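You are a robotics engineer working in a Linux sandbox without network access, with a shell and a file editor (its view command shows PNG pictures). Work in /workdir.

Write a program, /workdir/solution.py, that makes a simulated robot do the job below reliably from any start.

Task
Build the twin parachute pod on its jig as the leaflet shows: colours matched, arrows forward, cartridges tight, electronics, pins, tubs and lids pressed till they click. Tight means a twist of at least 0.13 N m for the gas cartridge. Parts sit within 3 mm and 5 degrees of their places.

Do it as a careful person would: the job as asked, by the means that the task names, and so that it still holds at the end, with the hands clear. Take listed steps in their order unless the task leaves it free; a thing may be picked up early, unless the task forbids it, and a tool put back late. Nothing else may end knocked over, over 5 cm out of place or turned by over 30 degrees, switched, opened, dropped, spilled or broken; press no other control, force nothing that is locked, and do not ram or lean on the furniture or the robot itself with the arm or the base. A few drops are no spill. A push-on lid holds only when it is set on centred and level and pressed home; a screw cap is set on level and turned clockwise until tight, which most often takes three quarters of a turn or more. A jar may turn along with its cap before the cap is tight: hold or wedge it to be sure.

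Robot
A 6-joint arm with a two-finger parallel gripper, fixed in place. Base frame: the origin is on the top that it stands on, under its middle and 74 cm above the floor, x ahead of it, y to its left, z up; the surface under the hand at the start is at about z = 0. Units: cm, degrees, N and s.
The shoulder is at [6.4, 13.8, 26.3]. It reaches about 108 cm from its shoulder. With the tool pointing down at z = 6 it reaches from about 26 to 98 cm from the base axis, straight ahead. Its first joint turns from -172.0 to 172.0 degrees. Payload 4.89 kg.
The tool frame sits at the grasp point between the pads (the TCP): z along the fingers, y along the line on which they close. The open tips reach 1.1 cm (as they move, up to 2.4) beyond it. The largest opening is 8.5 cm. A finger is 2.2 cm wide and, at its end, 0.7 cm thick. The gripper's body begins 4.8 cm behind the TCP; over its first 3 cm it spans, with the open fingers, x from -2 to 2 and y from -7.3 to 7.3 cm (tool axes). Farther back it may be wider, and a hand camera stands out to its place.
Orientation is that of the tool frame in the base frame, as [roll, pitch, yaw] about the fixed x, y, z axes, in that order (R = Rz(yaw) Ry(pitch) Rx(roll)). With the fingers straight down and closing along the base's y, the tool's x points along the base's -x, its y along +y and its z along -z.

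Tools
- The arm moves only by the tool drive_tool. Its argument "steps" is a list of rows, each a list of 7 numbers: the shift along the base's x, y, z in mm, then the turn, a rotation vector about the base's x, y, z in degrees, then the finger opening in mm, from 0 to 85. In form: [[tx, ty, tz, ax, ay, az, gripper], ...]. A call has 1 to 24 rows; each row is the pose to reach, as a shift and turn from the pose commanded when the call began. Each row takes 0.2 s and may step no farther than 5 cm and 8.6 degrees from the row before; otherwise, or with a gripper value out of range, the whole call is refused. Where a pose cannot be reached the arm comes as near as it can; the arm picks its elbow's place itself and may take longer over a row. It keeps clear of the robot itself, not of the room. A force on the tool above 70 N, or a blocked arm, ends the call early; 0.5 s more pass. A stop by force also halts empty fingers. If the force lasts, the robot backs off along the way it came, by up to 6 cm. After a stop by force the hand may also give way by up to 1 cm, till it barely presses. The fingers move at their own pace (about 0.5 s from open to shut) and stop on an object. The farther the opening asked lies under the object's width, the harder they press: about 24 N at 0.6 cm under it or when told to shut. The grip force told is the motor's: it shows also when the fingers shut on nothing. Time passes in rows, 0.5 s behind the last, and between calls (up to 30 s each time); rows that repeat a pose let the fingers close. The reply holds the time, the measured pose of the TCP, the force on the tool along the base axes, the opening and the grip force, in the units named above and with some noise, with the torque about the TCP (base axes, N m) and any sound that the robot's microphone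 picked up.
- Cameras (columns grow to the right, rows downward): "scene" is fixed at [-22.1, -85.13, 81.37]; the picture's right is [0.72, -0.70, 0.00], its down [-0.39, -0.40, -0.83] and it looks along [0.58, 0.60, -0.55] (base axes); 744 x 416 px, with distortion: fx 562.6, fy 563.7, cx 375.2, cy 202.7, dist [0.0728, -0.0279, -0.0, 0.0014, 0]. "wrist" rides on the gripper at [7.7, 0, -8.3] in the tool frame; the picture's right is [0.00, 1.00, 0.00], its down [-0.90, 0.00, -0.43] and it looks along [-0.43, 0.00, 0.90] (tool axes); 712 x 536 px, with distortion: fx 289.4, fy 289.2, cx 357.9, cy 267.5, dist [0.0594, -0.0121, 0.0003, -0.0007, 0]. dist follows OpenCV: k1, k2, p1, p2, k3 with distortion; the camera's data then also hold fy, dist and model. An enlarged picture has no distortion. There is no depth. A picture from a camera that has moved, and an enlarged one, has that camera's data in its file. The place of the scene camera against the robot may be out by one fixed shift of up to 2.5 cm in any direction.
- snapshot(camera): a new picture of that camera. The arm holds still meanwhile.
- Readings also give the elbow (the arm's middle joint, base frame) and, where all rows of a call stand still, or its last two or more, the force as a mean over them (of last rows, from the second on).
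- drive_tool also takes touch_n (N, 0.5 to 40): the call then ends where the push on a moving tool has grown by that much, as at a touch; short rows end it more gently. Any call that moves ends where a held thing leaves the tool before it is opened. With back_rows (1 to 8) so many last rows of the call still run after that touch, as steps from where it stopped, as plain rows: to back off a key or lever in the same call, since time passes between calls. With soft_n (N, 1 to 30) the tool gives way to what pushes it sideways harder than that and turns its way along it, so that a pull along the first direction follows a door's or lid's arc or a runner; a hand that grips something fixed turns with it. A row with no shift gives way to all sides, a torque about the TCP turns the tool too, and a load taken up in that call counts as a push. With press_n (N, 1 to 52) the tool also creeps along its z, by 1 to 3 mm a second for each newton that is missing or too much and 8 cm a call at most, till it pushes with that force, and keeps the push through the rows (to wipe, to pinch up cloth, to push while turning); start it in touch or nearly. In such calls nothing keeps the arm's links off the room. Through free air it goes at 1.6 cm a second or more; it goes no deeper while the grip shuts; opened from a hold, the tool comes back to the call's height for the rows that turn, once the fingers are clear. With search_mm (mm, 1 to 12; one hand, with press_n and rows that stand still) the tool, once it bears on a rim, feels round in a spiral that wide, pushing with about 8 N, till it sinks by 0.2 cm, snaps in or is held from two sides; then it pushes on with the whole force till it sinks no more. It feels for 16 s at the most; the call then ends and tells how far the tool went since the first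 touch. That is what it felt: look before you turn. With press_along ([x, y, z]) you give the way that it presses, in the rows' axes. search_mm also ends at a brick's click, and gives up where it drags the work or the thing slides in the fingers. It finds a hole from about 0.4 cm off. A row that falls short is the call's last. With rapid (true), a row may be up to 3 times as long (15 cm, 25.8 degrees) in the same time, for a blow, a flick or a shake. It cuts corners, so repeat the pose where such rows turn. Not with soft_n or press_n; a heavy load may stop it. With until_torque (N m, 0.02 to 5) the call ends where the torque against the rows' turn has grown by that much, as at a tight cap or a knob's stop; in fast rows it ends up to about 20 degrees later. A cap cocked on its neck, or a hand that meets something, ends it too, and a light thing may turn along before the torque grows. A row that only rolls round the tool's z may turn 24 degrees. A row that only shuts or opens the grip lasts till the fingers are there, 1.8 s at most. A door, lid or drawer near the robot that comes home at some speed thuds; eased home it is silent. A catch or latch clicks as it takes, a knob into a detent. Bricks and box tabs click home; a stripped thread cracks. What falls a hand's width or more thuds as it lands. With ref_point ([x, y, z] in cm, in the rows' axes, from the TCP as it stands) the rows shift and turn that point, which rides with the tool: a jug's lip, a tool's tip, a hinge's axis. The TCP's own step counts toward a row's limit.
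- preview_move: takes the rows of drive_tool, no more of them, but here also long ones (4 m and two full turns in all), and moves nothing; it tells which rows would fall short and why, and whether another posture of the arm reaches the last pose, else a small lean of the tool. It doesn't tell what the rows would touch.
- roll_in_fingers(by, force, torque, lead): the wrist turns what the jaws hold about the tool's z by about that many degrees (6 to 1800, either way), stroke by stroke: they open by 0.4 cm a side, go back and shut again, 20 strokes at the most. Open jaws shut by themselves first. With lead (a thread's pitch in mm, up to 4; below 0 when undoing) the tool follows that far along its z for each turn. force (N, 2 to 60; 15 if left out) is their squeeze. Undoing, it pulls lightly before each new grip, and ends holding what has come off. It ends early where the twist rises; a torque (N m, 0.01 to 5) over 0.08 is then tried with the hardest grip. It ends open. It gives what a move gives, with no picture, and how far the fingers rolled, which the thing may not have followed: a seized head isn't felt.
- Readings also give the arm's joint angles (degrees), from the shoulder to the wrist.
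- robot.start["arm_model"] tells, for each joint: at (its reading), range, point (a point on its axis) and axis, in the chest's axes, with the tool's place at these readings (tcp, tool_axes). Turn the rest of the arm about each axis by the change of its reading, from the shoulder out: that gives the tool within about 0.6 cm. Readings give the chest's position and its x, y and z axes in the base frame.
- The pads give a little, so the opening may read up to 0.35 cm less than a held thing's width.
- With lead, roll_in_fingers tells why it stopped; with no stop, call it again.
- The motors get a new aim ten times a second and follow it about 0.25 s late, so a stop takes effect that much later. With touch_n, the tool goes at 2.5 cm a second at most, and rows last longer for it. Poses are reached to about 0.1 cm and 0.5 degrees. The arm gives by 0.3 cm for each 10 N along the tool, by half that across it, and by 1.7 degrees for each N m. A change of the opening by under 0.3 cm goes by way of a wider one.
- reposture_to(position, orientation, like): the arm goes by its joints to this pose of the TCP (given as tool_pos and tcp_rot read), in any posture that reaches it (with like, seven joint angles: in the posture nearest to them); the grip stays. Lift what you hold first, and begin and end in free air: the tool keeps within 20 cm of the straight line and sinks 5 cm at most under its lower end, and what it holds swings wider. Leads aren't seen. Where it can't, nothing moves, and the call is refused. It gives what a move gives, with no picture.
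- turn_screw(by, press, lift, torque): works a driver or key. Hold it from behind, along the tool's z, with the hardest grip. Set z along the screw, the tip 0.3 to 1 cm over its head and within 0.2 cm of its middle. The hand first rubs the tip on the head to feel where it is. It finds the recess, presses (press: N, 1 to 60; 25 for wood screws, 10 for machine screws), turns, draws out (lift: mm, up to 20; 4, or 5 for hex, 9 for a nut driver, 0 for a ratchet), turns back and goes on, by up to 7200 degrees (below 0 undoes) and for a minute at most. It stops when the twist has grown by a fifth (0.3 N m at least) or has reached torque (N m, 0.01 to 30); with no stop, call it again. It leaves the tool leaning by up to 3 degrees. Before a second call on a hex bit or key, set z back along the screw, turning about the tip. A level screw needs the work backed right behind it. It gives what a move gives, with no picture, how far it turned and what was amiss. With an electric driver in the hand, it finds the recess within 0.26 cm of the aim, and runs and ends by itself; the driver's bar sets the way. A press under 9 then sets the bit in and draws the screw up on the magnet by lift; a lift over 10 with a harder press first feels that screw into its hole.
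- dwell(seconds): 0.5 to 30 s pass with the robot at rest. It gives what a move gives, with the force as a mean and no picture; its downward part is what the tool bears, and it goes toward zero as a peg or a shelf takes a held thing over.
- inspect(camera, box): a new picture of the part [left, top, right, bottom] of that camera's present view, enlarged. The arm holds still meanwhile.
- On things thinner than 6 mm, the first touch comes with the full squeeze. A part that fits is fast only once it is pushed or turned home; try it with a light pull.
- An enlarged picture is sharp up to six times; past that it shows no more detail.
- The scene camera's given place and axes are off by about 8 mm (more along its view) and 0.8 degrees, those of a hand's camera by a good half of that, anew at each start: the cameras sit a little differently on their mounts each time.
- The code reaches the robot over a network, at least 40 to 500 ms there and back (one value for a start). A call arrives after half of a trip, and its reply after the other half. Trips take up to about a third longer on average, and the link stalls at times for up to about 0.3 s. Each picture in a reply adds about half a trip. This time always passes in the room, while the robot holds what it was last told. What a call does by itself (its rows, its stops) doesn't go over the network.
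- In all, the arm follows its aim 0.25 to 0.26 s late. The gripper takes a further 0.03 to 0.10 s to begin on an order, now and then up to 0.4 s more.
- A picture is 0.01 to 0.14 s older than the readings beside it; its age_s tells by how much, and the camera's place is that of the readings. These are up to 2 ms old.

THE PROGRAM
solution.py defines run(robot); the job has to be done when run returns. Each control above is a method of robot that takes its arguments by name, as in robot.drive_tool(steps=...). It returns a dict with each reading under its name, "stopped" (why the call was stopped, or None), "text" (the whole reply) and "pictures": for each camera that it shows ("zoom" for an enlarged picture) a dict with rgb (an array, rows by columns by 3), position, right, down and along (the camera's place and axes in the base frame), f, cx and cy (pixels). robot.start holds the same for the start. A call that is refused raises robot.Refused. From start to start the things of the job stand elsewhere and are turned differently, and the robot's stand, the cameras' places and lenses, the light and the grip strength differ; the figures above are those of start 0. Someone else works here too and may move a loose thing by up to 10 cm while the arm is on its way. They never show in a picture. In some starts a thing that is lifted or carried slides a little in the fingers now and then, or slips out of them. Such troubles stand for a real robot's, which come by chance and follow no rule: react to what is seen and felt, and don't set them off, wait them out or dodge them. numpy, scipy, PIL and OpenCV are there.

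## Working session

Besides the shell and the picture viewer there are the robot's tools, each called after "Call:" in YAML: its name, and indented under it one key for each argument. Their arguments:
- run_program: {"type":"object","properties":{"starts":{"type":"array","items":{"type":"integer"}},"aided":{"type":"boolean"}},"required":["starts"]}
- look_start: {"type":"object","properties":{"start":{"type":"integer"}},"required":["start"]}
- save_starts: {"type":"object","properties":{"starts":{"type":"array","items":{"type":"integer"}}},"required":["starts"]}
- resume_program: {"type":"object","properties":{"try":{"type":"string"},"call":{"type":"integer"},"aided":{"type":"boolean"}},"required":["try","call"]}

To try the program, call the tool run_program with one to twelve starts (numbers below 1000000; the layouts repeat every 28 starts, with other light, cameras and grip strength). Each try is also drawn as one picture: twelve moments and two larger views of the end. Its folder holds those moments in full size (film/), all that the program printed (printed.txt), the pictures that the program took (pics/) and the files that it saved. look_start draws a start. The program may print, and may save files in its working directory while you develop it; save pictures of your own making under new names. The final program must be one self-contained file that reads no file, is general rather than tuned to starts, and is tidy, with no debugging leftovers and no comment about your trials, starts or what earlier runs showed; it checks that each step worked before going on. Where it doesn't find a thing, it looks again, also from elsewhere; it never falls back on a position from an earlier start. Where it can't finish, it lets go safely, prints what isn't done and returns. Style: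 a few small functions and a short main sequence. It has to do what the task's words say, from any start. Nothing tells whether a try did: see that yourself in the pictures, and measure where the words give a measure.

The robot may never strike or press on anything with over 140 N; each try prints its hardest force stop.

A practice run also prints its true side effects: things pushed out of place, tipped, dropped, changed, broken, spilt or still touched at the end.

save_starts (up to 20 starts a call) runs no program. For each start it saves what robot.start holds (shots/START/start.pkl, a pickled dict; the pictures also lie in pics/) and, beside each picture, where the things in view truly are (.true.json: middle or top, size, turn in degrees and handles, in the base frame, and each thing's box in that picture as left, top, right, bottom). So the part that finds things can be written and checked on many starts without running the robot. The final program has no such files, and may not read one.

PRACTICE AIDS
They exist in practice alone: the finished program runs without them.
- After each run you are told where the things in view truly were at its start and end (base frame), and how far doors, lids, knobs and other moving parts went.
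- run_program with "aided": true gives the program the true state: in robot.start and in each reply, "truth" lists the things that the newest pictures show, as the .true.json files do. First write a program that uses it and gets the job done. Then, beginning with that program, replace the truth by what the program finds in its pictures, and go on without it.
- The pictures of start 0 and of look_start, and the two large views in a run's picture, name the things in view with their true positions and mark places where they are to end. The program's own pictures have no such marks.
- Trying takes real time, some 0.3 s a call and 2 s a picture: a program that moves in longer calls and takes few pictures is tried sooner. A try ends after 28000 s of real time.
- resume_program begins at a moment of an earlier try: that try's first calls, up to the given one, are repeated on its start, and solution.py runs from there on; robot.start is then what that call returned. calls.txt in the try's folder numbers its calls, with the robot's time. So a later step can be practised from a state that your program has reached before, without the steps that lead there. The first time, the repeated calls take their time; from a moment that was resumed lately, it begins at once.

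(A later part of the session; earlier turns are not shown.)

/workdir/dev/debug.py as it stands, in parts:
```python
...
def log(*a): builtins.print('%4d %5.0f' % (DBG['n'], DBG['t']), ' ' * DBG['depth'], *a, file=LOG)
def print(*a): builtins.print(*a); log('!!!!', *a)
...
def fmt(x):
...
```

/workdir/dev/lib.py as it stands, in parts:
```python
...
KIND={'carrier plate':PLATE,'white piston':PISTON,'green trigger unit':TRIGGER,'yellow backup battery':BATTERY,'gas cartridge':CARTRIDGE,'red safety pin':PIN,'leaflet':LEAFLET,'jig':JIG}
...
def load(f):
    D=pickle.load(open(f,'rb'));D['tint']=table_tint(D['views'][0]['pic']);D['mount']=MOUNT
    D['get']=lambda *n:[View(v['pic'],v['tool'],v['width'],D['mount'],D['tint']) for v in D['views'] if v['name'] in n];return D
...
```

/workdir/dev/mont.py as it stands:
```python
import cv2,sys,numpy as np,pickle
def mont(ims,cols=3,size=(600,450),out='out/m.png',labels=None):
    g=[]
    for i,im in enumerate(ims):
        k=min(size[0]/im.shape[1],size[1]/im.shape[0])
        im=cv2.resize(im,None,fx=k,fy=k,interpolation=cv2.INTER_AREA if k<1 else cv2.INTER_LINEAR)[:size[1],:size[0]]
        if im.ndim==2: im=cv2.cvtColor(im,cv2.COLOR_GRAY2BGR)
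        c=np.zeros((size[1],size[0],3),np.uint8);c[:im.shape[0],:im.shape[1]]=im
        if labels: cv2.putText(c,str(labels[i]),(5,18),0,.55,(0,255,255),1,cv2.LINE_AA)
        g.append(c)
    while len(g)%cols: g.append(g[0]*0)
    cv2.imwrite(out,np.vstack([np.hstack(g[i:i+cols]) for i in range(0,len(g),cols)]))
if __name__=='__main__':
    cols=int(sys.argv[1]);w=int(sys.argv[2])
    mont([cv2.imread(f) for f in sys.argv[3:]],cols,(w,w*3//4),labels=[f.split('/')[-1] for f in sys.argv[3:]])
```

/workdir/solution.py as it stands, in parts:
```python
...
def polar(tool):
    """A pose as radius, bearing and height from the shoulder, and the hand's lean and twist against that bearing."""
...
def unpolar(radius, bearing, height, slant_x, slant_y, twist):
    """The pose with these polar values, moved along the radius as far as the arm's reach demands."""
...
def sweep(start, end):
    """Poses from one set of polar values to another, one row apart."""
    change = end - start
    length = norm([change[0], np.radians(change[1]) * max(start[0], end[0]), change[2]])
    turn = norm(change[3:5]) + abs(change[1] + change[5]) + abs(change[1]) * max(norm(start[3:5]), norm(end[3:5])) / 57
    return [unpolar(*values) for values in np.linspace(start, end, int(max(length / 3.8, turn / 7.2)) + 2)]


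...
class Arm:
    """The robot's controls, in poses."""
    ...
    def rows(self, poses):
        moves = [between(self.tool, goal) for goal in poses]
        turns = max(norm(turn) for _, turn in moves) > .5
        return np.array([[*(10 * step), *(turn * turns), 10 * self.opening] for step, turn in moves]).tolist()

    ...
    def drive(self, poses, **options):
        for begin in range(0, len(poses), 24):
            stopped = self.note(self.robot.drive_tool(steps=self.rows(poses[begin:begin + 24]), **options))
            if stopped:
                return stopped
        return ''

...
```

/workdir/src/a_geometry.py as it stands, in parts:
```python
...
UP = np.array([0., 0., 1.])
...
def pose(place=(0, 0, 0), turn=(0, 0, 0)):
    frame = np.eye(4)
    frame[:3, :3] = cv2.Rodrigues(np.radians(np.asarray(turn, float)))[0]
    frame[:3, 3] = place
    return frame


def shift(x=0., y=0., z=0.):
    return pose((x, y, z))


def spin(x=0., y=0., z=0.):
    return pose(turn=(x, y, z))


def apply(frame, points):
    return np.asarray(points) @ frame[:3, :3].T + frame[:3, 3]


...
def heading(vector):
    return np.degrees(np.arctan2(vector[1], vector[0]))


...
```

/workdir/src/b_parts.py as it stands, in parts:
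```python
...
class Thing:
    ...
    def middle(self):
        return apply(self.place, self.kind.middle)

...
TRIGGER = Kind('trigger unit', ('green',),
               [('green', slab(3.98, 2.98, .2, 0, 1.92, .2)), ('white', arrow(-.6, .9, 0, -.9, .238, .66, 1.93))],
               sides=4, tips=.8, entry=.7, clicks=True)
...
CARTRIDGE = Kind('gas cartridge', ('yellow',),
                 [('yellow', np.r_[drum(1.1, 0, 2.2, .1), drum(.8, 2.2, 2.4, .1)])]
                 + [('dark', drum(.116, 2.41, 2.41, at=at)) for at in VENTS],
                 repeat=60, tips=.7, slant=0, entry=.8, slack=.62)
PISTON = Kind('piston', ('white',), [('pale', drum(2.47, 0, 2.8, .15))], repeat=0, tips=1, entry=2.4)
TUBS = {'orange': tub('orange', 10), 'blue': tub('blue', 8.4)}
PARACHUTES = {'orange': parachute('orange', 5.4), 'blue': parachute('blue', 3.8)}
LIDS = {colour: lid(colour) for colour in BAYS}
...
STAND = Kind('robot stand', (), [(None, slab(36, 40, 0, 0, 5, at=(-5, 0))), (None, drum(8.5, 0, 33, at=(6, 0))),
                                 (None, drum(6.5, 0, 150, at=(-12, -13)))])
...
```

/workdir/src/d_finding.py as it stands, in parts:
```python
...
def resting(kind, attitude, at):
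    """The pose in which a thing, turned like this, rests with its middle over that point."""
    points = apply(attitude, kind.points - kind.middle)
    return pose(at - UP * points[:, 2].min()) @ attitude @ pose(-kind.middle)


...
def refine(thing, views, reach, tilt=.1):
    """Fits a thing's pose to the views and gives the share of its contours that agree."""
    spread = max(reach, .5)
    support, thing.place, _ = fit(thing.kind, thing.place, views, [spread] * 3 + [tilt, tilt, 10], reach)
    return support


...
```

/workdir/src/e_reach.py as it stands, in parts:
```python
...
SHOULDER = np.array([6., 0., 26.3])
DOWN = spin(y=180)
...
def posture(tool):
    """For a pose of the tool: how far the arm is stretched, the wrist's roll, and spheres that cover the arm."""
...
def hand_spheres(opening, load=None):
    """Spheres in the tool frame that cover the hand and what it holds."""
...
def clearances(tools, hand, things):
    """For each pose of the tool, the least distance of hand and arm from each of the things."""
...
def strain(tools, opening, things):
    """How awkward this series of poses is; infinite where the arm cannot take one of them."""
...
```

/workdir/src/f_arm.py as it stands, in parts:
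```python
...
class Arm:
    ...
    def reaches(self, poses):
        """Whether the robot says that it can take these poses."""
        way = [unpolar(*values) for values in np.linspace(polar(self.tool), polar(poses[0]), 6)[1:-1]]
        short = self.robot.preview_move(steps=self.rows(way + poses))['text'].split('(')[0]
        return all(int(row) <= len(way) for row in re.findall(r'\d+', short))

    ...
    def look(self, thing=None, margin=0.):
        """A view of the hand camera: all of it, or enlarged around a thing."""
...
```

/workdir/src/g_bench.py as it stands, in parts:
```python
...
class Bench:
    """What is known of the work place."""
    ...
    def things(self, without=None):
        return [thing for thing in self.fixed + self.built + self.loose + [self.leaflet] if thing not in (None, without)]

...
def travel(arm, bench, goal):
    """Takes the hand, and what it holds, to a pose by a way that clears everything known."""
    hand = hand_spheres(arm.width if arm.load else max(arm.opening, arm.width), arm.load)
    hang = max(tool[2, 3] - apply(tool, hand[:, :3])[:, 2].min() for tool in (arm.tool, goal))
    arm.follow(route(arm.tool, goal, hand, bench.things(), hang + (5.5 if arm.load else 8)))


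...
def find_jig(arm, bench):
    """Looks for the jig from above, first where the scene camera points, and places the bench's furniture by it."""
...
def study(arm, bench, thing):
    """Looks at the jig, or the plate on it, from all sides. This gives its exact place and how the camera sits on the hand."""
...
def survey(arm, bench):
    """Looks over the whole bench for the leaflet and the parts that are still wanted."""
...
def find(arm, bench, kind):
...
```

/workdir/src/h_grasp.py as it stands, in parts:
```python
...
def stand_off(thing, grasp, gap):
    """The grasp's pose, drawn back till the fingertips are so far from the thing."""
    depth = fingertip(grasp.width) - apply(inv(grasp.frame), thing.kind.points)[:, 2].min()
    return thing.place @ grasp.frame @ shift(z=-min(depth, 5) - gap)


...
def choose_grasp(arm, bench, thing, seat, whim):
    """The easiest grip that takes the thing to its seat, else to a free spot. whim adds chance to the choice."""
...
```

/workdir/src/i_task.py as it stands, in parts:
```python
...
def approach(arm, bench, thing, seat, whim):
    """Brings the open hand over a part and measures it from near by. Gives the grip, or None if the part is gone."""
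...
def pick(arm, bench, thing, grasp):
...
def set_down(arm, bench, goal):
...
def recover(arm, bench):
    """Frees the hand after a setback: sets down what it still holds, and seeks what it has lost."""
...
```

```bash
cd /workdir && cat src/i_task.py; cat mk.sh mkx.sh dg lg sh_; cat dev/faults.py; ls dev
```

```text
# ---------------------------------------------------------------- handling a part

def align(thing, former):
    """Of the poses in which the thing looks the same, takes the one nearest to its former pose."""
    twist, step = heading((inv(thing.place) @ former)[:3, 1]) - 90, thing.kind.repeat
    thing.place = thing.place @ spin(z=round(twist / step) * step if step else twist)


def approach(arm, bench, thing, seat, whim):
    """Brings the open hand over a part and measures it from near by. Gives the grip, or None if the part is gone."""
    for _ in range(4):
        grasp = choose_grasp(arm, bench, thing, seat, whim)
        arm.opening = 8.5
        travel(arm, bench, stand_off(thing, grasp, 9 if thing.kind is PLATE else 6))
        views, former = [arm.look(thing, 3)], thing.place
        found = recognise(thing.kind, views, np.r_[thing.middle[:2], max(0, thing.points[:, 2].min())], 3)
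        if found.score < .3:
            return None
        thing.place = found.place
        align(thing, former)
        step, turn = between(former, thing.place)
        awkward = strain([thing.place @ grasp.frame], grasp.opening, bench.things(thing)) > HARDEST
        if norm(step) > 1.5 or norm(turn) > 32 or awkward:
            continue
        arm.opening = grasp.opening
        arm.settle(stand_off(thing, grasp, 1.5))
        views.append(arm.look(thing, 1))
        if remeasure(thing, views):
            align(thing, former)
            return grasp
    return None


def pick(arm, bench, thing, grasp):
    arm.settle(stand_off(thing, grasp, .5))
    tool = thing.place @ grasp.frame
    if arm.feel(tool, pace=.4) and norm(between(arm.tool, tool)[0]) > .4:
        raise Setback(f'the fingers met something on their way to the {thing.kind.name}')
    miss = apply(inv(arm.tool), tool[:3, 3])
    arm.grip(0)
    if abs(arm.width - grasp.width + .05) > .3:
        raise Setback(f'the fingers did not close on the {thing.kind.name}')
    arm.load = Thing(thing.kind, shift(miss[0], 0, miss[2]) @ inv(grasp.frame))
    bench.loose.remove(thing)


def slides(kind):
    """How a held part may have slid, the least first: its drop and pivot, and the doubt that is left in both."""
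    yield from ((0, 0, .08, .01), (0, 0, .4, .01))
    ways = product(np.arange(-.7, kind.height - kind.tips, .7), range(-42, 43, 6))
    for drop, pivot in sorted(ways, key=lambda way: abs(way[0]) + abs(way[1]) / 10):
        yield drop, pivot, .4, 4


def check_load(arm):
    """Measures how the part sits in the fingers. Its score tells how well the picture bears that out."""
    load = arm.load
    frame = load.place @ spin(z=heading(load.place[1, :3]) - 90)
    view = arm.look(Thing(load.kind, arm.tool @ load.place), 1.3)
    view.camera = inv(frame) @ arm.mount
    former, pads = load.place, apply(inv(frame), UP * (fingertip(arm.width) - .9))
    twist, load.score = 5 if load.kind.sides == 24 else .5, .35
    for rank, (drop, pivot, play, tilt) in enumerate(slides(load.kind)):
        guess = pose(pads, (0, pivot, 0)) @ pose(-pads - UP * drop) @ inv(frame) @ former
        support, place, _ = fit(load.kind, guess, [view], [play, .05, play, 1.5, tilt, twist], play + .15)
        score = support - .035 * min(rank, 3) - lean(place) / 300
        if score > load.score:
            load.score, load.place = score, frame @ place
        if load.score > (.85 if rank < 2 else .7):
            break
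    align(load, former)


def carry(arm, bench, goal, height):
    """Brings the held part so high over its goal, and gives the tool's pose that has it in the goal."""
    arm.move(unpolar(*polar(shift(z=2) @ arm.tool)))
    check_load(arm)
    travel(arm, bench, shift(z=height) @ goal @ inv(arm.load.place))
    check_load(arm)
    return goal @ inv(arm.load.place)


def let_go(arm):
    arm.load = None
    arm.grip(arm.opening or arm.width + .9)
    arm.move(unpolar(*polar(arm.tool @ shift(z=-6))))


def set_down(arm, bench, goal):
    home = carry(arm, bench, goal, 4)
    if not arm.feel(shift(z=.6) @ home, 2.5):
        arm.feel(shift(z=-2) @ home, 2, .1)
    arm.press(2)
    bench.loose.insert(0, Thing(arm.load.kind, goal))
    let_go(arm)


# ---------------------------------------------------------------- fitting a part

def sits_well(arm, bench, grasp):
    """Whether the part can be fitted as it is held. A cartridge has to be on the axis that the wrist turns about."""
    kind, place = arm.load.kind, arm.load.place
    if kind is CARTRIDGE and norm(apply(place, [0 * UP, kind.height * UP])[:, :2], axis=1).max() > .22:
        return False
    step, turn = between(grasp.frame, inv(place))
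    return (arm.load.score > .45 and norm(step) < np.clip((kind.height - kind.tips) / 2, .6, 1.5) and norm(turn) < 12
            and strain([shift(z=kind.slack) @ grasp.goal @ inv(place)], grasp.opening, bench.things()) < HARDEST)


def insert(arm, bench, grasp):
    """Lowers the held part into its seat, feeling for it where it catches."""
    kind = arm.load.kind
    for _ in range(3):
        home = carry(arm, bench, grasp.goal, kind.entry + 2.4)
        if not sits_well(arm, bench, grasp):
            raise Setback(f'the {kind.name} has slid too far in the fingers')
        arm.settle(shift(z=kind.entry + .4) @ home)
        arm.feel(shift(z=-.4) @ home, 3)
        for push in (True, True, False):
            if arm.fastened or arm.tool[2, 3] - home[2, 3] < kind.slack:
                return
            if push:
                arm.press(16 if kind.clicks else 8, search_mm=4)
    raise Setback(f'the {kind.name} did not go in')


def click_home(arm):
    """Presses till the part has clicked and stays so when it is let go. A new grip lets a canted part settle."""
    for force in (15, 20, 30, 40):
        if not arm.fastened:
            arm.grip(0)
            arm.press(force)
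        arm.grip(arm.width + .9)
        if arm.fastened:
            return
    raise Setback(f'the {arm.load.kind.name} did not click')


def screw(arm):
    """Turns the cartridge down its stud till it is tight."""
    for _ in range(4):
        if 'torque asked' in arm.roll(720, torque=.2):
            return
    raise Setback('the gas cartridge did not come tight')


def tamp(arm, bench, thing):
    """Pushes a parachute down its tub with the shut fingers and tells whether it lies on the piston."""
    top = pose(apply(thing.place, UP * (thing.kind.height - .1 + fingertip(0))), UP * heading(-arm.tool[:3, 0])) @ DOWN
    arm.opening = 0
    travel(arm, bench, shift(z=6) @ top)
    touched = arm.feel(shift(z=-.5) @ top, 5)
    if touched and arm.tool[2, 3] - top[2, 3] > .3:
        arm.press(12)
    seated = touched and abs(arm.tool[2, 3] - top[2, 3]) < .35
    arm.move(shift(z=6) @ top)
    return seated


def is_seated(arm, bench, thing):
    """Checks that a part sits in its seat, with a second look from farther off if the first one doubts it."""
    if thing.kind in PARACHUTES.values():
        return tamp(arm, bench, thing)
    arm.grip(8.5)
    doubt = [.3, .3, .5, 2, 2, 2] if thing.kind is PLATE else [.05, .05, .5, .1, .1, 20]
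    for reach in (.5, .25):
        support, place, _ = fit(thing.kind, thing.place, [arm.look(thing, 1)], doubt, reach)
        step, turn = between(thing.place, place)
        if support > .35 and norm(step) < .3 and norm(turn[:2]) < 1.5 and (thing.kind.repeat < 360 or abs(turn[2]) < 4):
            return True
        arm.move(unpolar(*polar(shift(z=4) @ arm.tool)))
    return False


def bring(arm, bench, thing, seat, whim):
    """Fits a part or, without a seat or a grip that suits it, takes it to a free spot. Tells whether it is fitted."""
    grasp = approach(arm, bench, thing, seat, whim)
    if not grasp:
        look_around(arm, bench, thing)
        return False
    pick(arm, bench, thing, grasp)
    if not grasp.final:
        set_down(arm, bench, grasp.goal)
        return False
    if thing.kind is CARTRIDGE and apart(thing.place, seat) < .5:
        arm.roll(-1400)
        arm.grip(0)
    insert(arm, bench, grasp)
    if thing.kind is CARTRIDGE:
        screw(arm)
    elif thing.kind.clicks:
        click_home(arm)
    thing.place = grasp.goal
    bench.loose.insert(0, thing)
    let_go(arm)
    return True


# ---------------------------------------------------------------- the job

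def recover(arm, bench):
    """Frees the hand after a setback: sets down what it still holds, and seeks what it has lost."""
    held = arm.load and Thing(arm.load.kind, arm.tool @ arm.load.place)
    if held and arm.opening == 0 and arm.width > .5:
        grasp = Grasp(inv(arm.load.place), arm.width)
        goals = table_goals(held, grasp, bench.free_spot(held))
        set_down(arm, bench, with_goal(grasp, goals, held.kind, bench.things(), np.inf)[1].goal)
        return
    if held:
        former, over_seat = held.place, apart(held.place, bench.seat()) < 2
        held.place = bench.seat() if over_seat else pose(former[:3, 3] * [1, 1, 0])
        align(held, former)
        bench.loose.insert(0, held)
    if held or arm.tool[2, 3] < 20:
        let_go(arm)
    if held and not over_seat:
        look_around(arm, bench, held)


def in_the_way(bench, thing, crowded):
    """The loose parts that have to make room: those where the plate is to go, or the neighbour of a crowded part."""
    others = [other for other in bench.loose if other is not thing]
    if crowded:
        return sorted(others, key=lambda other: norm(other.middle - thing.middle) - other.kind.size)
    return [other for other in others if thing.kind is PLATE
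            and (abs(apply(inv(bench.seat()), other.points)[:, :2]) < [11.8, 7.3]).all(1).any()]


def attempt(arm, bench, kind, whim):
    """One attempt at the next step. It may also end with a part moved aside, set upright or found anew."""
    thing, seat = find(arm, bench, kind), bench.seat()
    for other in in_the_way(bench, thing, bench.crowded)[:1]:
        bench.crowded = False
        return bring(arm, bench, other, None, whim)
    fell_in = kind in PARACHUTES.values() and apart(thing.place, seat) < .5
    if fell_in or bring(arm, bench, thing, seat, whim):
        if is_seated(arm, bench, thing) or arm.fastened:
            bench.loose.remove(thing)
            bench.built.append(thing)
            return True
        if kind in PARACHUTES.values():
            look_around(arm, bench, thing)
        print(f'Trying again: the {kind.name} is not in its seat.')
    return False


def install(arm, bench, kind):
    """Carries out one step of the leaflet, trying anew after a setback."""
    shaken = arm.fastened = False
    for tries in range(20):
        try:
            if shaken:
                recover(arm, bench)
                shaken = False
            if attempt(arm, bench, kind, max(0, tries - 1) / 2):
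                return
        except Setback as setback:
            print(f'Trying again: {setback}.')
            shaken, bench.crowded = True, isinstance(setback, Crowded)
    raise Setback(f'the {kind.name} could not be fitted')


def withdraw(arm):
    """Lowers what is still held till it rests, lets go and takes the hand away."""
    with suppress(Setback):
        if arm.load:
            arm.feel(shift(z=-arm.tool[2, 3]) @ arm.tool, 2.5)
    with suppress(Setback):
        let_go(arm)
        arm.move(unpolar(*polar(shift(z=8) @ arm.tool)))


def run(robot):
    arm, bench = Arm(robot), Bench()
    try:
        find_jig(arm, bench)
        study(arm, bench, bench.jig)
        for kind, _ in STEPS:
            install(arm, bench, kind)
            if kind is PLATE:
                study(arm, bench, bench.built[0])
        print('The pod is built.')
    except (Setback, robot.Refused) as reason:
        print(f'Stopped: {reason}. Not fitted: {", ".join(kind.name for kind in bench.wanted())}.')
    withdraw(arm)
#!/bin/sh
cd /workdir; cat src/[a-z]_*.py > solution.py
[ "$1" = clean ] || cat dev/debug.py >> solution.py
python3 -m py_compile solution.py && rm -rf __pycache__; wc -l solution.py
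#!/bin/sh
cd /workdir; cat src/[a-z]_*.py $1 dev/debug.py > solution.py
#!/usr/bin/env python3
import sys,re,glob,numpy as np
for pat in sys.argv[1:]:
  for f in sorted(glob.glob(f'/workdir/runs/{pat}/log.txt')):
    out=[];cur='';nload=0;stage=''
    for l in open(f):
        n=l[:4].strip();t=l[11:].strip()
        if t.startswith('install'): cur=t[8:].replace('safety ','').replace('gas ','')
        if t.startswith('pick'): nload=0
        if t.split(' ')[0] in('install','pick','insert','set_down','recover','look_around','survey','choose_grasp'): stage=t.split(' ')[0]
        def add(s): out.append(f'{n}:{s}')
        if '!!!!' in t and 'is built' not in t: add(t[5:70].replace('Trying again: ','!'))
        elif t.startswith('MOVED') and stage=='choose_grasp':
            m=re.match(r'MOVED (.*?) (\[\[.*\]\]) -> (\[.*\]) (\S+)',t);d=min(np.linalg.norm(np.array(eval(m[2]))-eval(m[3]),axis=1))
            if max(p[2] for p in eval(m[2]))<5.1 and d>.8: add(f'moved {m[1]} {d:.0f} (at {cur})')
        elif t.startswith('load'):
            nload+=1;m=re.match(r'load (v\d+) slid \[(.*?)\] \[(.*?)\] <(.*?) (\d\.\d+)',t);d=np.array(m[2].split(),float);r=np.array(m[3].split(),float)
            if abs(d).max()>.25 or abs(r).max()>3 or float(m[5])<.7: add(f'slid#{nload} {m[4]} {m[1]} {np.linalg.norm(d):.1f} {np.linalg.norm(r):.0f}° s{m[5]}')
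        elif t.startswith('is_seated') and 'False' in t: add('NOTSEATED '+cur)
        elif t.startswith(('set_down','look_around')): add(t.split(' ')[0])
        elif t.startswith('loose') and stage=='survey': add('survey '+'/'.join(t.split()[1:4:2]))
        elif t.startswith('recognise'):
            s=float(re.search(r' (\d\.\d+) ',t)[1])
            if s<.5: add(f'rec {cur} {t.split()[1]} {s}')
        elif t.startswith('fit'):
            m=re.match(r'fit (.*?) \[(.*?)\] (\S+)',t)
            if float(m[3])<.5 and m[1]!='leaflet': add(f'fit {m[1]} {m[2][:4]} {m[3]}')
        elif t.startswith('>'):
            if 'search_mm' in t: add('search '+cur)
            h=re.search(r'heard: (.*?)( ;|$)',t)
            if h and not re.fullmatch(r'.{0,12}(snap|click)\S*',h[1]): add('heard '+h[1][:40])
            if re.search(r"press_n': [234]0",t): add('press'+re.search(r"press_n': (\d+)",t)[1]+' '+cur)
    print(f.split('/')[3],'|',' | '.join(out))
#!/bin/sh
# lg run from to [pattern]
awk -v a=$2 -v b=$3 '$1>=a && $1<=b' runs/$1/log.txt | grep -E "${4:-.}" | sed 's/  */ /g; s/\[ /[/g; s/ \]/]/g; s/stopped in row/row/; s/the tool went since the first touch/went/; s/\([^0-9]\)0\.\([0-9]\)/\1.\2/g' | cut -c1-${W:-200}
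#!/bin/sh
# sh_ run from to pattern width lines
W=900 ./lg $1 $2 $3 "${4:-choose|recognise|INJ|reach}" | sed -E 's/ cpu.*//; s/choose_grasp/cg/; s/recognise/rec/; s/ -> <grasp/ /; s/safety //; s/out of reach, approached as far as the arm can//' | cut -c1-${5:-150} | head -${6:-7}


# ================= fault injection (development only)
_follow = Arm.follow; FAULT = dict(done=set(), rng=None, p=.85)
def follow(self, poses):
    import inspect
    if FAULT['rng'] is None: FAULT['rng'] = np.random.default_rng(int(abs(self.robot.start['pictures']['wrist']['f']) * 1000))
    rng = FAULT['rng']; caller = inspect.stack()[1]
    if self.load and self.opening == 0 and caller.function == 'travel':
        step = len(caller.frame.f_locals['bench'].built)
        if step not in FAULT['done']:
            FAULT['done'].add(step)
            if rng.random() < FAULT['p'] * (.4 if step == 0 else 1):
                k = int(len(poses) * rng.random() ** .7); poses = (poses + poses[-1:] * 3)[:k + 3]
                if len(poses) > 24: self.drive(poses[:-8]); poses = poses[-8:]
                rows = self.rows(poses)
                for r in rows[-3:]: r[6] = min(85, self.width * 10 + 6)
                log('INJECT', self.load.kind.name)
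                self.robot.drive_tool(steps=rows)
                self.grip(0)
    _follow(self, poses)
Arm.follow = follow
ba.py
base.py
cls.py
col.py
core0.py
debug.py
ed.py
exp1.py
exp2.py
exp3.py
exp4.py
faults.py
lib.py
mont.py
ortho.py
ov.py
slides.py
survey.py
t1.py
t10.py
t11.py
t12.py
t13.py
t14.py
t15.py
t16.py
t17.py
t18.py
t19.py
t2.py
t20.py
t3.py
t4.py
t5.py
t6.py
t7.py
t8.py
t9.py
tune.py
x1.py
x2.py
```

```bash
cd /workdir && cat dev/debug.py dev/lib.py dev/ed.py dev/ov.py dev/t20.py; ls runs | tail -30; du -sh runs; df -h . | tail -1
```

```text
# ================= development wrapper (not part of the final program)
import pickle, time, traceback, builtins
np.set_printoptions(precision=2, suppress=True, linewidth=220)
LOG = open('log.txt', 'w', buffering=1); DBG = dict(n=0, t=0, truth={}, views=[], fits=[], depth=0)
def log(*a): builtins.print('%4d %5.0f' % (DBG['n'], DBG['t']), ' ' * DBG['depth'], *a, file=LOG)
def print(*a): builtins.print(*a); log('!!!!', *a)
def show(T): return '%s y%.1f t%s' % (T[:3, 3], heading(T[:3, 0]), swing(UP, T[:3, 2])[:2].round(1))
NAMES = {'carrier plate': 'plate', 'white piston': 'piston', 'green trigger unit': 'trigger unit', 'yellow backup battery': 'battery', 'red safety pin': 'safety pin', 'orange packed parachute': 'orange parachute', 'blue packed parachute': 'blue parachute'}
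def err(t):
    T = DBG['truth'].get(t.kind.name, []); c = apply(t.place, UP * .75) if t.kind is PLATE else t.middle
    if not T: return ''
    o = min(T, key=lambda o: norm(c - o['centre']))
    return ' ERR %s yaw %s tilt %s' % ((c - o['centre']).round(2), o['yaw'], o['tilt'])
def fmt(x):
    if isinstance(x, Thing): return '<%s %.2f %s%s>' % (x.kind.name, x.score, show(x.place), err(x))
    if isinstance(x, Kind): return x.name
    if isinstance(x, Grasp): return '<grasp w%.1f tilt %d final %s>' % (x.width, x.tilt, x.final)
    if isinstance(x, np.ndarray): return show(x) if x.shape == (4, 4) else str(x)
    if isinstance(x, float): return '%.2f' % x
    if isinstance(x, View): return 'v%d' % x.id
    if isinstance(x, (list, tuple)): return '[' + ' '.join(map(fmt, x)) + ']'
    return '' if isinstance(x, (Arm, Bench)) else str(x)
class Spy:
    def __init__(s, r): s.r = r; s.start = r.start; s.Refused = r.Refused
    def __getattr__(s, name):
        def call(**k):
            DBG['n'] += 1
            r = getattr(s.r, name)(**k); DBG['t'] = r.get('t', DBG['t'])
            seen = {}
            for o in (r.get('truth') or []) if r.get('pictures') else []:
                if 'centre' in o: seen.setdefault(NAMES.get(o['name'], o['name']), []).append(o)
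            for n, T in seen.items():
                old = DBG['truth'].get(n, []); cnt = 2 if n in ('piston', 'safety pin', 'gas cartridge') else 1
                for o in T:
                    if len(old) >= cnt and min(norm(np.subtract(o['centre'], p['centre'])) for p in old) > .35 and not (DBG['arm'].load and DBG['arm'].load.kind.name == n): log('   MOVED', n, [p['centre'] for p in old], '->', o['centre'], o['tilt'])
                keep = sorted(old, key=lambda p: -min(norm(np.subtract(o['centre'], p['centre'])) for o in T))
                DBG['truth'][n] = (T + [p for p in keep if min(norm(np.subtract(o['centre'], p['centre'])) for o in T) > .35])[:cnt]
            o = {a: b for a, b in k.items() if a not in ('steps', 'press_along')}
            if name not in ('inspect', 'snapshot') and (o or r['stopped'] or r.get('heard') or 'short' in r['text']):
                log('  >', name[:5], o, r.get('tool_pos'), 'F', r.get('wrist_force'), 'w', r.get('gripper_width'), ' ; '.join(l[:110] for l in r['text'].split('\n') if not l.startswith(('chest', 'elbow', 'joint', 't:', 'tool_pos', 'tcp_rot', 'wrist_f', 'torque', 'gripper_w', 'grasp_f', 'mean f', 'truth'))).replace("the force on the tool changed by as much as was asked; the commanded pose now lies on the", 'touch'))
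            return r
        return call
def traced(name, enter=False):
    f = globals()[name]
    def g(*a, **k):
        if enter: log(name, *[fmt(x) for x in a if not isinstance(x, (Arm, Bench))])
        DBG['depth'] += 1; DBG.setdefault('stack', []).append(name); t = time.process_time()
        if name == 'check_load': old = a[0].load.place
        try: r = f(*a, **k)
        finally: DBG['depth'] -= 1; DBG['stack'].pop()
        if name == 'fit':
            if 'check_load' not in DBG['stack']: DBG['fits'].append((list(DBG['stack']), a[0].name, a[1], [v.id for v in a[2]], r))
            if DBG['stack'][-1] in ('is_seated', 'study', 'find_jig', 'survey'): log('fit', a[0].name, fmt(a[2]), '%.2f' % r[0], 'moved', *between(a[1], r[1]), *(between(np.eye(4), r[2]) if k else ()))
        elif name == 'detect':
            for x in r: log('   cand', fmt(x))
        elif name == 'check_load': DBG['fits'].append((['check_load'], a[0].load.kind.name, old, [len(DBG['views']) - 1], (a[0].load.score, a[0].load.place, 0))); log('load', 'v%d' % (len(DBG['views']) - 1), 'slid', *[x.round(2) for x in between(old, a[0].load.place)], fmt(Thing(a[0].load.kind, a[0].tool @ a[0].load.place, a[0].load.score)), 'w', a[0].width)
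        elif name in ('survey', 'look_around'): log('loose', len(a[1].loose), 'of', len(a[1].wanted()), 'cpu %.0f' % (time.process_time() - t), fmt(a[1].leaflet))
        elif not enter and 'detect' not in DBG['stack'] and 'recognise' not in DBG['stack']: log(name, *[fmt(x) for x in a if isinstance(x, (list, Thing))], '->', fmt(r), 'cpu %.1f' % (time.process_time() - t))
        return r
    globals()[name] = g
for n in ('install', 'pick', 'insert', 'set_down', 'recover', 'look_around', 'survey'): traced(n, True)
for n in ('fit', 'detect', 'recognise', 'refine', 'choose_grasp', 'check_load', 'study', 'find_jig', 'is_seated'): traced(n)
_view = View.__init__
def view_init(s, picture, tool, opening, mount, tint):
    _view(s, picture, tool, opening, mount, tint); s.id = len(DBG['views'])
    DBG['views'].append((dict(picture, rgb=cv2.imencode('.png', picture['rgb'])[1]), tool, opening, mount, tint, dict(DBG['truth'])))
View.__init__ = view_init
_arm = Arm.__init__
def arm_init(s, r): DBG['arm'] = s; _arm(s, r)
Arm.__init__ = arm_init
_run = run
def run(robot):
    try: _run(Spy(robot))
    except Exception: print(traceback.format_exc())
    log('END cpu', time.process_time())
    pickle.dump({k: DBG[k] for k in ('views', 'fits')}, open('debug.pkl', 'wb'))
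import pickle,glob,sys,time,os
sys.path.insert(0,'/workdir/dev')
from mont import mont
for f in sorted(glob.glob('/workdir/src/[a-z]_*.py')): exec(compile(open(f).read(),f,'exec'))
np.set_printoptions(precision=2,suppress=True,linewidth=220)
KIND={'carrier plate':PLATE,'white piston':PISTON,'green trigger unit':TRIGGER,'yellow backup battery':BATTERY,'gas cartridge':CARTRIDGE,'red safety pin':PIN,'leaflet':LEAFLET,'jig':JIG}
for c in BAYS: KIND.update({c+' tub':TUBS[c],c+' lid':LIDS[c],c+' packed parachute':PARACHUTES[c]})
def truepose(o): return pose([*o['centre'][:2],o['foot_top_z'][0]],[0,0,o['yaw']])
def draw(kind,place,view,im=None,reach=3):
    if im is None: im=(255*(view.rgb[...,::-1].clip(0,255)/255)**.7*(.6+.4*view.open[...,None])).astype(np.uint8).copy()
    e=edge_points(kind,place,view,reach);p=view.pixels(apply(place,e[:,:3]))
    for a,b in zip(p,e): cv2.circle(im,tuple(np.int32(a*8)),12,(255,0,255) if b[7]<1.5 else (0,255,0) if norm(a-b[5:7])<1 else (0,0,255),-1,cv2.LINE_AA,3)
    return im
def crop(im,kind,place,view,m=1.35):
    p=view.pixels(apply(place,kind.points));c=(p.max(0)+p.min(0))/2;h=int(np.clip(np.ptp(p,axis=0).max()*m,20,900));return cv2.getRectSubPix(im,(h,h),tuple(map(float,c)))
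def show(T): return '%s yaw %.1f tilt %s'%(T[:3,3],heading(T[:3,0]),swing(UP,T[:3,2])[:2].round(1))
FILES=sorted(glob.glob('/workdir/runs/014_*/views.pkl'))
def load(f):
    D=pickle.load(open(f,'rb'));D['tint']=table_tint(D['views'][0]['pic']);D['mount']=MOUNT
    D['get']=lambda *n:[View(v['pic'],v['tool'],v['width'],D['mount'],D['tint']) for v in D['views'] if v['name'] in n];return D
BYNAME={k.name:k for k in KIND.values()}
class Run:
    def __init__(s,name):
        s.D=pickle.load(open(glob.glob(f'/workdir/runs/{name}/debug.pkl')[0],'rb'));s.fits=s.D['fits'];s.name=name
    def view(s,i,mount=None,hand=False):
        p,tool,op,m,tint,truth=s.D['views'][i];m=m if mount is None else mount
        v=View(dict(p,rgb=cv2.imdecode(p['rgb'],1)),tool,op,m,tint);v.truth=truth;v.mount=m
        if hand: v.camera=m
        return v
    def overlay(s,i):
        F=[f for f in s.fits if i in f[3]];v=s.view(i,hand=bool(F) and 'check_load' in F[-1][0])
        if F: return draw(BYNAME[F[-1][1]],F[-1][4][1],v)
        return (255*(v.rgb[...,::-1].clip(0,255)/255)**.7).astype(np.uint8)
import glob
def sub(old,new,count=1):
    hits=[f for f in sorted(glob.glob('/workdir/src/*.py'))+['/workdir/dev/debug.py'] if old in open(f).read()]
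    assert len(hits)==1,(hits,old)
    s=open(hits[0]).read();assert count==0 or s.count(old)==count,(s.count(old),old);open(hits[0],'w').write(s.replace(old,new))
def func(name,new,indent=''):
    import re
    for f in sorted(glob.glob('/workdir/src/*.py')):
        s=open(f).read();m=re.search(r'^%sdef %s\(.*?\n(?=\n+(?:%s)?\S|\n*\Z)'%(indent,name,indent),s,re.S|re.M)
        if m: open(f,'w').write(s[:m.start()]+new.strip('\n')+'\n'+s[m.end():]);return
    assert 0,name
exec(open('/workdir/dev/lib.py').read())
ims=[];L=[]
for a in sys.argv[1:]:
    n,ids=a.split(':');R=Run(n)
    for i in ids.split(','): ims.append(R.overlay(int(i)));L.append(n+' v'+i)
c=min(len(ims),4);w=int(os.environ.get('W',480));mont(ims,c,(w,w*3//4),'/workdir/out/a.png',L)
exec(open('/workdir/dev/lib.py').read())
res={}
for n in sorted(x.split('/')[-1] for p in sys.argv[1].split(',') for x in glob.glob('runs/'+p)):
    R=Run(n);done=set()
    for st,name,P0,ids,(s,P,_) in R.fits:
        if st[-2:]==['recognise','refine'] and 'detect' not in st and ids[0] not in done:
            done.add(ids[0]);k=BYNAME[name];v=R.view(ids[0]);t0=Thing(k,P0)
            o=min(v.truth[name],key=lambda o:norm(t0.middle-o['centre']))
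            t=recognise(k,[v],np.r_[t0.middle[:2],max(0,t0.points[:,2].min())],3);c=apply(t.place,UP*.75) if name=='plate' else t.middle;e=c-o['centre'];dt=lean(t.place)-o['tilt']
            if norm(e)<1.5: res.setdefault(name,[]).append((t.score,norm(e[:2]),abs(e[2]),abs(dt)))
            if norm(e)>.5 or abs(dt)>5 or t.score<.55: print(n[1:],'v%d'%ids[0],name,'s%.2f'%t.score,'sup %.2f'%s,e,'dtilt %.0f'%dt)
for k,r in res.items(): r=np.array(r);print(k,len(r),'score',np.percentile(r[:,0],[0,10,50]),'err med',np.median(r[:,1:],0),'max',r[:,1:].max(0))
018_start0
018_start1
018_start10
018_start3
018_start5
018_start8
019_start0
019_start2
020_start0
020_start1
020_start10
020_start4
020_start6
020_start8
021_start11
021_start12
021_start13
021_start14
021_start15
021_start16
021_start17
021_start18
021_start7
021_start9
022_start19
022_start20
022_start21
022_start22
022_start23
022_start24
3.4G	runs
/dev/vda        252G  4.8G   77G   6% /
```

View /workdir/start0/pics/000_scene.png

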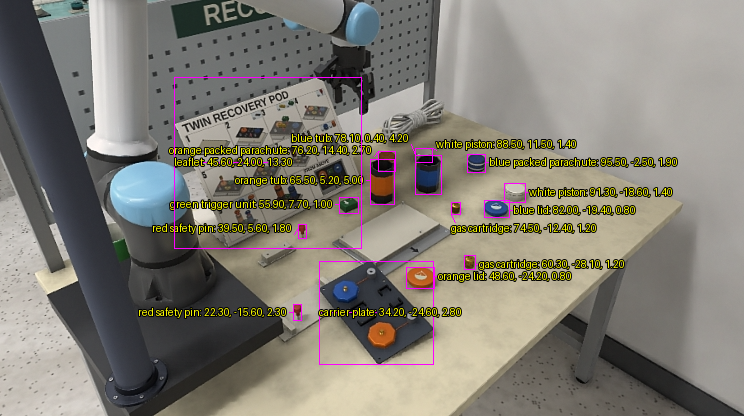

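```bash
cd /workdir && grep -l "out of reach" runs/02*/log.txt; grep -h "out of reach" runs/022*/log.txt | grep -v '!!!!' | sed 's/  */ /g' | cut -c1-330 | awk 'NR<=3'; echo; grep -h -B1 "left the fingers" runs/01[5-9]*/log.txt runs/02[01]*/log.txt | grep -v '^--' | sed 's/  */ /g' | sed -E 's/ F \[.*//; s/.*Trying again//' | paste - - | cut -c1-120
```

```text
runs/022_start19/log.txt
runs/022_start20/log.txt
 459 723 > drive {} [5.65, -44.93, 12.52] F [-0.4, 0.9, -0.3] w 1.6 out of reach, approached as far as the arm can: row 16 (row 16: the arm would meet the robot's body; short by 
 228 452 > drive {} [1.1, -57.31, 22.52] F [0.0, 0.2, 0.1] w 8.51 out of reach, approached as far as the arm can: row 11 (row 11: the arm would meet the robot's body; short by 
 229 454 > drive {} [1.09, -57.34, 22.6] F [0.0, 0.6, -0.6] w 8.51 out of reach, approached as far as the arm can: row 1 (row 1: the arm would meet the robot's body; short by 3.

 192 506 > drive {} [61.21, 21.55, 11.58]	: the gas cartridge left the fingers.
 335 722 > drive {} [76.19, 14.36, 7.83]	: the orange parachute left the fingers.
 437 974 > drive {} [22.8, 47.14, 14.19]	: the blue lid left the fingers.
 247 464 > drive {'press_n': 1, 'soft_n': 1} [17.79, -59.73, 6.11]	: the safety pin left the fingers.
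 258 591 > drive {} [67.57, -19.56, 11.61]	: the piston left the fingers.
 102 192 > drive {} [50.77, -17.21, 8.6]	: the trigger unit left the fingers.
 91 209 load v29 slid [ 0.05 0.01 -0.05] [-0. -0. 0.12] <battery 0.96 [ 53.44 -19.1 1.95] y92.7 t[0. 0.] ERR [ 0.04 -0. 
 130 279 > drive {} [37.81, -43.2, 11.54]	: the trigger unit left the fingers.
 261 592 set_down [ 13.5 -57. 0. ] y-0.0 t[0. 0.]	: the gas cartridge left the fingers.
```

```bash
cd /workdir && ./sh_ 022_start20 220 231 . 170 22; grep -E "^ *(228|229) " runs/022_start20/calls.txt | cut -c1-300; cat > dev/t21.py <<'E'
exec(open('/workdir/dev/lib.py').read())
import json
for s in range(28):
    fs=glob.glob(f'/workdir/shots/{s}/pics/*scene*.true.json')
    if not fs: continue
    T=json.load(open(fs[0]));T=T if isinstance(T,list) else T.get('things',T)
    P=np.array([o['centre'] for o in T if o['name'] in KIND and o['name'] not in('leaflet',) and 'centre' in o])-SHOULDER
    b=np.degrees(np.arctan2(P[:,1],P[:,0]));r=norm(P[:,:2],axis=1)
    print(s,'b %d..%d r %d..%d'%(b.min(),b.max(),r.min(),r.max()),end=' | ')
E
python3 dev/t21.py
```

```text
 221 435 cg <battery .67 [7.38 -50.5 .04] y150.4 t[-0. 0.] ERR [-.02 0. .02] yaw 150.0 tilt 90>  w5.0 tilt 0 final True>
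 223 440 rec [v60] -> <battery .74 [7.78 -49.74 .87] y-29.3 t[77.5 -43.5] ERR [-.04 0. -.01] yaw 150.0 tilt 90>
 225 440 cg <battery .67 [7.78 -49.74 .87] y-29.3 t[77.5 -43.5] ERR [-.04 0. -.01] yaw 150.0 tilt 90>  w5.0 tilt -40 final True>
 227 448 rec [v61] -> <battery .74 [6.94 -51.23 .91] y150.4 t[-77.2 43.8] ERR [-.03 .02 .03] yaw 150.0 tilt 90>
 227 448 look_around <battery .67 [6.94 -51.23 .91] y150.4 t[-77.2 43.8] ERR [-.03 .02 .03] yaw 150.0 tilt 90>
 228 452 > drive {} [1.1, -57.31, 22.52] F [.0, .2, .1] w 8.51 : row 11 (row 11: the arm would meet the robot's body; short by 
 228 452 !!!! Trying again: a pose was out of reach.
 228 452 recover
 228 452 survey
 229 454 > drive {} [1.09, -57.34, 22.6] F [.0, .6, -.6] w 8.51 : row 1 (row 1: the arm would meet the robot's body; short by 3.
 229 454 !!!! Trying again: a pose was out of reach.
 229 454 recover
 229 454 survey
 230 455 > drive {} [1.08, -57.34, 22.75] F [-.9, .4, -.6] w 8.51 : row 1 (row 1: the arm would meet the robot's body; short by 2.
 230 455 !!!! Trying again: a pose was out of reach.
 230 455 recover
 230 455 survey
 231 457 > drive {} [1.09, -57.33, 22.75] F [.1, .1, -1.1] w 8.51 : row 1 (row 1: the arm would meet the robot's body; short by 3.
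 231 457 !!!! Trying again: a pose was out of reach.
 231 457 recover
 231 457 survey
228 452.1 s drive_tool
229 453.7 s drive_tool
0 b -43..11 r 22..89 | 1 b -36..24 r 42..94 | 2 b -43..28 r 30..100 | 3 b -91..-36 r 30..92 | 4 b -48..23 r 32..99 | 5 b -90..-12 r 28..93 | 6 b -93..-35 r 31..101 | 7 b -86..-21 r 32..99 | 8 b 51..118 r 37..99 | 9 b -89..1 r 29..81 | 10 b 1..52 r 32..100 | 11 b -95..-35 r 37..102 | 12 b -86..-30 r 31..101 | 13 b -39..0 r 29..99 | 14 b -82..-28 r 32..100 | 15 b -57..18 r 24..94 | 16 b -88..-29 r 33..95 | 17 b -44..2 r 30..101 | 18 b -51..12 r 33..88 | 19 b -89..-30 r 32..102 | 20 b -84..-38 r 27..92 | 21 b -61..15 r 25..92 | 22 b -38..31 r 30..100 | 23 b -88..-30 r 32..98 | 24 b -94..-26 r 32..101 | 25 b -39..28 r 37..99 | 26 b -50..26 r 32..82 | 27 b -90..-34 r 29..93 | 
```

```bash
cd /workdir && cat > dev/x3.py <<'E'


def run(robot):
    import pickle
    arm = Arm(robot); out = []
    s = polar(arm.tool)
    arm.drive(sweep(s, s + [0, 0, 45 - arm.tool[2, 3], 0, 0, 0]))
    s = polar(arm.tool)
    arm.drive(sweep(s, np.array([55, -80, 18, 0, 0, 0])))
    rng = np.random.default_rng(1)
    for i in range(150):
        r, h = rng.uniform(32, 85), rng.uniform(3, 55) - 26.3
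        sl = rng.normal(0, 18, 2) * (i % 3 > 0); tw = rng.uniform(-100, 100)
        P = [unpolar(r, b, h, *sl, tw) for b in np.r_[-60, -70, np.arange(-76, -130, -3)]]
        way = [unpolar(*v) for v in np.linspace(polar(arm.tool), polar(P[0]), 6)[1:-1]]
        try: t = robot.preview_move(steps=arm.rows(way + P))['text']
        except robot.Refused as e: continue
        out.append((P, t))
    pickle.dump(out, open('prev.pkl', 'wb'))
E
cat src/[a-z]_*.py dev/x3.py > solution.py
```

```text
(no output)
```

Call:
run_program:
  starts: [20]
  aided: true

```text
start 20: the program ran to its end; ended at 58 s after 152 calls; force stops 0; side effects: none; picture: runs/023_start20/film.png
truly, at the start (base frame, cm): carrier plate middle [15.7, -43.4, 2.4], turned 152.0 degrees; white piston middle [46.6, -64.2, 1.4], turned -145.0 degrees; orange packed parachute middle [61.6, -67.0, 2.7], turned -99.0 degrees; white piston middle [56.0, -78.1, 1.4], turned 152.0 degrees; blue packed parachute middle [25.9, -70.7, 1.9], turned 90.0 degrees; green trigger unit middle [45.2, -37.4, 1.0], turned -32.0 degrees; yellow backup battery middle [36.6, -32.9, 0.9], turned -137.0 degrees; gas cartridge middle [54.8, -61.0, 1.2], turned 100.0 degrees; gas cartridge middle [60.5, -43.1, 1.2], turned -102.0 degrees; orange tub middle [71.1, -53.1, 5.0], turned 92.0 degrees; blue tub middle [48.8, -44.6, 4.2], turned -67.0 degrees; orange lid middle [15.8, -60.4, 0.8], turned 72.0 degrees; blue lid middle [44.3, -80.5, 0.8], turned 66.0 degrees; red safety pin middle [8.8, -27.1, 2.3], turned 47.0 degrees; red safety pin middle [23.5, -32.5, 1.8], turned 0.0 degrees; leaflet middle [49.4, -19.0, 13.3], turned -44.0 degrees
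truly, at the end (base frame, cm): carrier plate middle [15.7, -43.4, 2.4], turned 152.0 degrees; white piston middle [46.6, -64.2, 1.4], turned -145.0 degrees; orange packed parachute middle [61.6, -67.0, 2.7], turned -99.0 degrees; white piston middle [56.0, -78.1, 1.4], turned 152.0 degrees; blue packed parachute middle [25.9, -70.7, 1.9], turned 90.0 degrees; green trigger unit middle [45.2, -37.4, 1.0], turned -32.0 degrees; yellow backup battery middle [36.6, -32.9, 0.9], turned -137.0 degrees; gas cartridge middle [54.8, -61.0, 1.2], turned 100.0 degrees; gas cartridge middle [60.5, -43.1, 1.2], turned -102.0 degrees; orange tub middle [71.1, -53.1, 5.0], turned 92.0 degrees; blue tub middle [48.8, -44.6, 4.2], turned -67.0 degrees; orange lid middle [15.8, -60.4, 0.8], turned 72.0 degrees; blue lid middle [44.3, -80.5, 0.8], turned 66.0 degrees; red safety pin middle [8.8, -27.1, 2.3], turned 47.0 degrees; red safety pin middle [23.5, -32.5, 1.8], turned 0.0 degrees
```

```bash
cd /workdir && cat > dev/t22.py <<'E'
exec(open('/workdir/dev/lib.py').read())
D=pickle.load(open('runs/023_start20/prev.pkl','rb'))
print(D[0][1][:400])
rows=[]
for P,t in D:
    short=[int(r)-5 for r in re.findall(r'\d+',t.split('(')[0]) if int(r)>4]
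    k=min(short) if short else None
    tool=P[k if k is not None else -1]
    out=apply(tool,-24.2*UP)-SHOULDER;turn=np.degrees(np.arctan2(out[1],out[0])-np.arcsin(min(1,13.4/norm(out[:2]))))
    st,roll,sp=posture(tool)
    g=clearances([tool],hand_spheres(8.5),[Thing(STAND,np.eye(4))])[0,0]
    rows.append((k if k is not None else 99,turn,st,tool[2,3],polar(tool)[0],polar(tool)[1],g,sp[2,2]))
rows=np.array(rows);r=rows[(rows[:,0]>0)&(rows[:,0]<99)]
print(len(rows),len(r),(rows[:,0]==0).sum(),(rows[:,0]==99).sum())
print(np.percentile(r[:,1],[0,5,25,50,75,95,100]))
r=r[np.argsort(-r[:,1])];print(r[:12].round(0));print(r[-6:].round(0))
E
python3 dev/t22.py
```

```text
would fall short: row 16, 17, 18, 19, 20, 21, 22, 23, 24 (row 16: the arm would meet the robot's body; short by 1.7 cm and 2.0 degrees; no clear posture reaches the last pose from here; it does with the tool turned by [-29.0, -8.0, 0.0] degrees about the base axes)
150 142 0 8
[-136.27 -125.31 -116.77 -113.98 -111.07 -108.45 -107.7 ]
[[   6. -108.   53.   48.   40.  -88.    1.   67.]
 [   1. -108.   37.   28.   36.  -70.    1.   67.]
 [   4. -108.   28.   15.   47.  -82.    1.   68.]
 [  10. -108.   35.   31.   42. -100.    1.   68.]
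 [   2. -108.   52.   47.   36.  -76.    1.   66.]
 [   6. -108.   34.   23.   39.  -88.    1.   68.]
 [   6. -108.   57.   53.   38.  -88.    1.   67.]
 [   9. -108.   36.   26.   41.  -97.    0.   68.]
 [   6. -109.   32.   22.   38.  -88.    1.   68.]
 [  11. -109.   20.    6.   33. -103.   -0.   66.]
 [   9. -109.   31.    9.   50.  -97.   -1.   65.]
 [   9. -109.   63.   35.   62.  -97.   -0.   66.]]
[[  16. -128.   81.   46.   79. -118.   -1.   54.]
 [  16. -128.   68.   13.   78. -118.   -1.   55.]
 [  14. -129.   68.   14.   79. -112.   -1.   54.]
 [  17. -132.   59.    8.   80. -121.   -2.   54.]
 [  18. -134.   68.   10.   78. -124.   -2.   53.]
 [  19. -136.   75.   24.   83. -127.   -2.   53.]]
```

```bash
cd /workdir && cat >> dev/t22.py <<'E'
from scipy.optimize import least_squares
S=[]
for P,t in D:
    short=[int(r)-5 for r in re.findall(r'\d+',t.split('(')[0]) if int(r)>4]
    if short and min(short)>0: k=min(short);S.append((posture(P[k])[2]+posture(P[k-1])[2])/2)
S=np.array(S)
f=lambda x:(norm(S[:,:,:2]-x[:2],axis=2)-S[:,:,3]).min(1)-x[2]
r=least_squares(f,[-12,-13,6.5],loss='soft_l1');print(r.x,np.percentile(f(r.x),[0,5,50,95,100]),np.bincount((norm(S[:,:,:2]-r.x[:2],axis=2)-S[:,:,3]).argmin(1)))
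E
python3 dev/t22.py | tail -1
```

```text
[-13.82 -10.56   8.54] [-2.11 -1.37 -0.03  1.43  2.54] [ 0  0  0 81 11 13 15 12  9  1]
```

```bash
cd /workdir && rm -rf src_022 && cp -r src src_022 && cat > dev/x4.py <<'E'


def around(arm, bench, thing):
    views, bearing = [], heading(thing.middle - SHOULDER) - 12
    for turn in (-135, -45, 45, 135):
        poses = [pose(thing.middle, UP * (bearing + turn)) @ spin(y=slant) @ shift(z=distance) @ DOWN
                 for slant, distance in product((-20, -5, 10), (13, 20))]
        for tool in poses:
            if strain([tool], 8.5, bench.things()) < 4 and arm.reaches([tool]):
                travel(arm, bench, tool); views.append(arm.look(thing, 4)); break
    log('AROUND', thing.kind.name, fmt(views), DBG['truth'].get(thing.kind.name))
    return views

ROLL = [90]
def table_goals(thing, grasp, spot):
    side = spin(z=90 - heading(grasp.frame[:3, 1]))
    for sign, turn in product((1, -1), range(0, 360, 30)):
        g = resting(thing.kind, spin(z=turn) @ spin(y=sign * ROLL[0]) @ side, spot)
        if abs(g[:3, 2] @ (spot - SHOULDER * [1, 1, 0])) < 20: yield 1, g

def run(robot):
    arm, bench = Arm(robot), Bench()
    find_jig(arm, bench); study(arm, bench, bench.jig); survey(arm, bench)
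    sets = [((CARTRIDGE, (90, 180)), (PISTON, (90, 180)), (LIDS['orange'], (98,)), (TUBS['blue'], (90,))),
            ((PARACHUTES['blue'], (90, 180)), (PARACHUTES['orange'], (90,)), (TRIGGER, (90, 180)), (TUBS['orange'], (90, 180)), (LIDS['blue'], (98,)))]
    for kind, rolls in sets[int(bench.jig.middle[1] > 10)]:
        thing = find(arm, bench, kind)
        try:
            for k, roll in enumerate(rolls):
                ROLL[0] = roll
                if k == 0: grasp = approach(arm, bench, thing, None, 0)
                else:
                    grasp = choose_grasp(arm, bench, thing, None, 0); arm.opening = grasp.opening
                    travel(arm, bench, stand_off(thing, grasp, 4)); refine(thing, [arm.look(thing, 2)], .8, 3)
                pick(arm, bench, thing, grasp); set_down(arm, bench, grasp.goal); thing = bench.loose[0]; arm.opening = 8.5
                views = around(arm, bench, thing)
                for r in (1, .4): refine(thing, views, r, 3)
        except Exception as e:
            print(kind.name, repr(e))
            with suppress(Setback): recover(arm, bench)
E
./mkx.sh dev/x4.py
```

```text
(no output)
```

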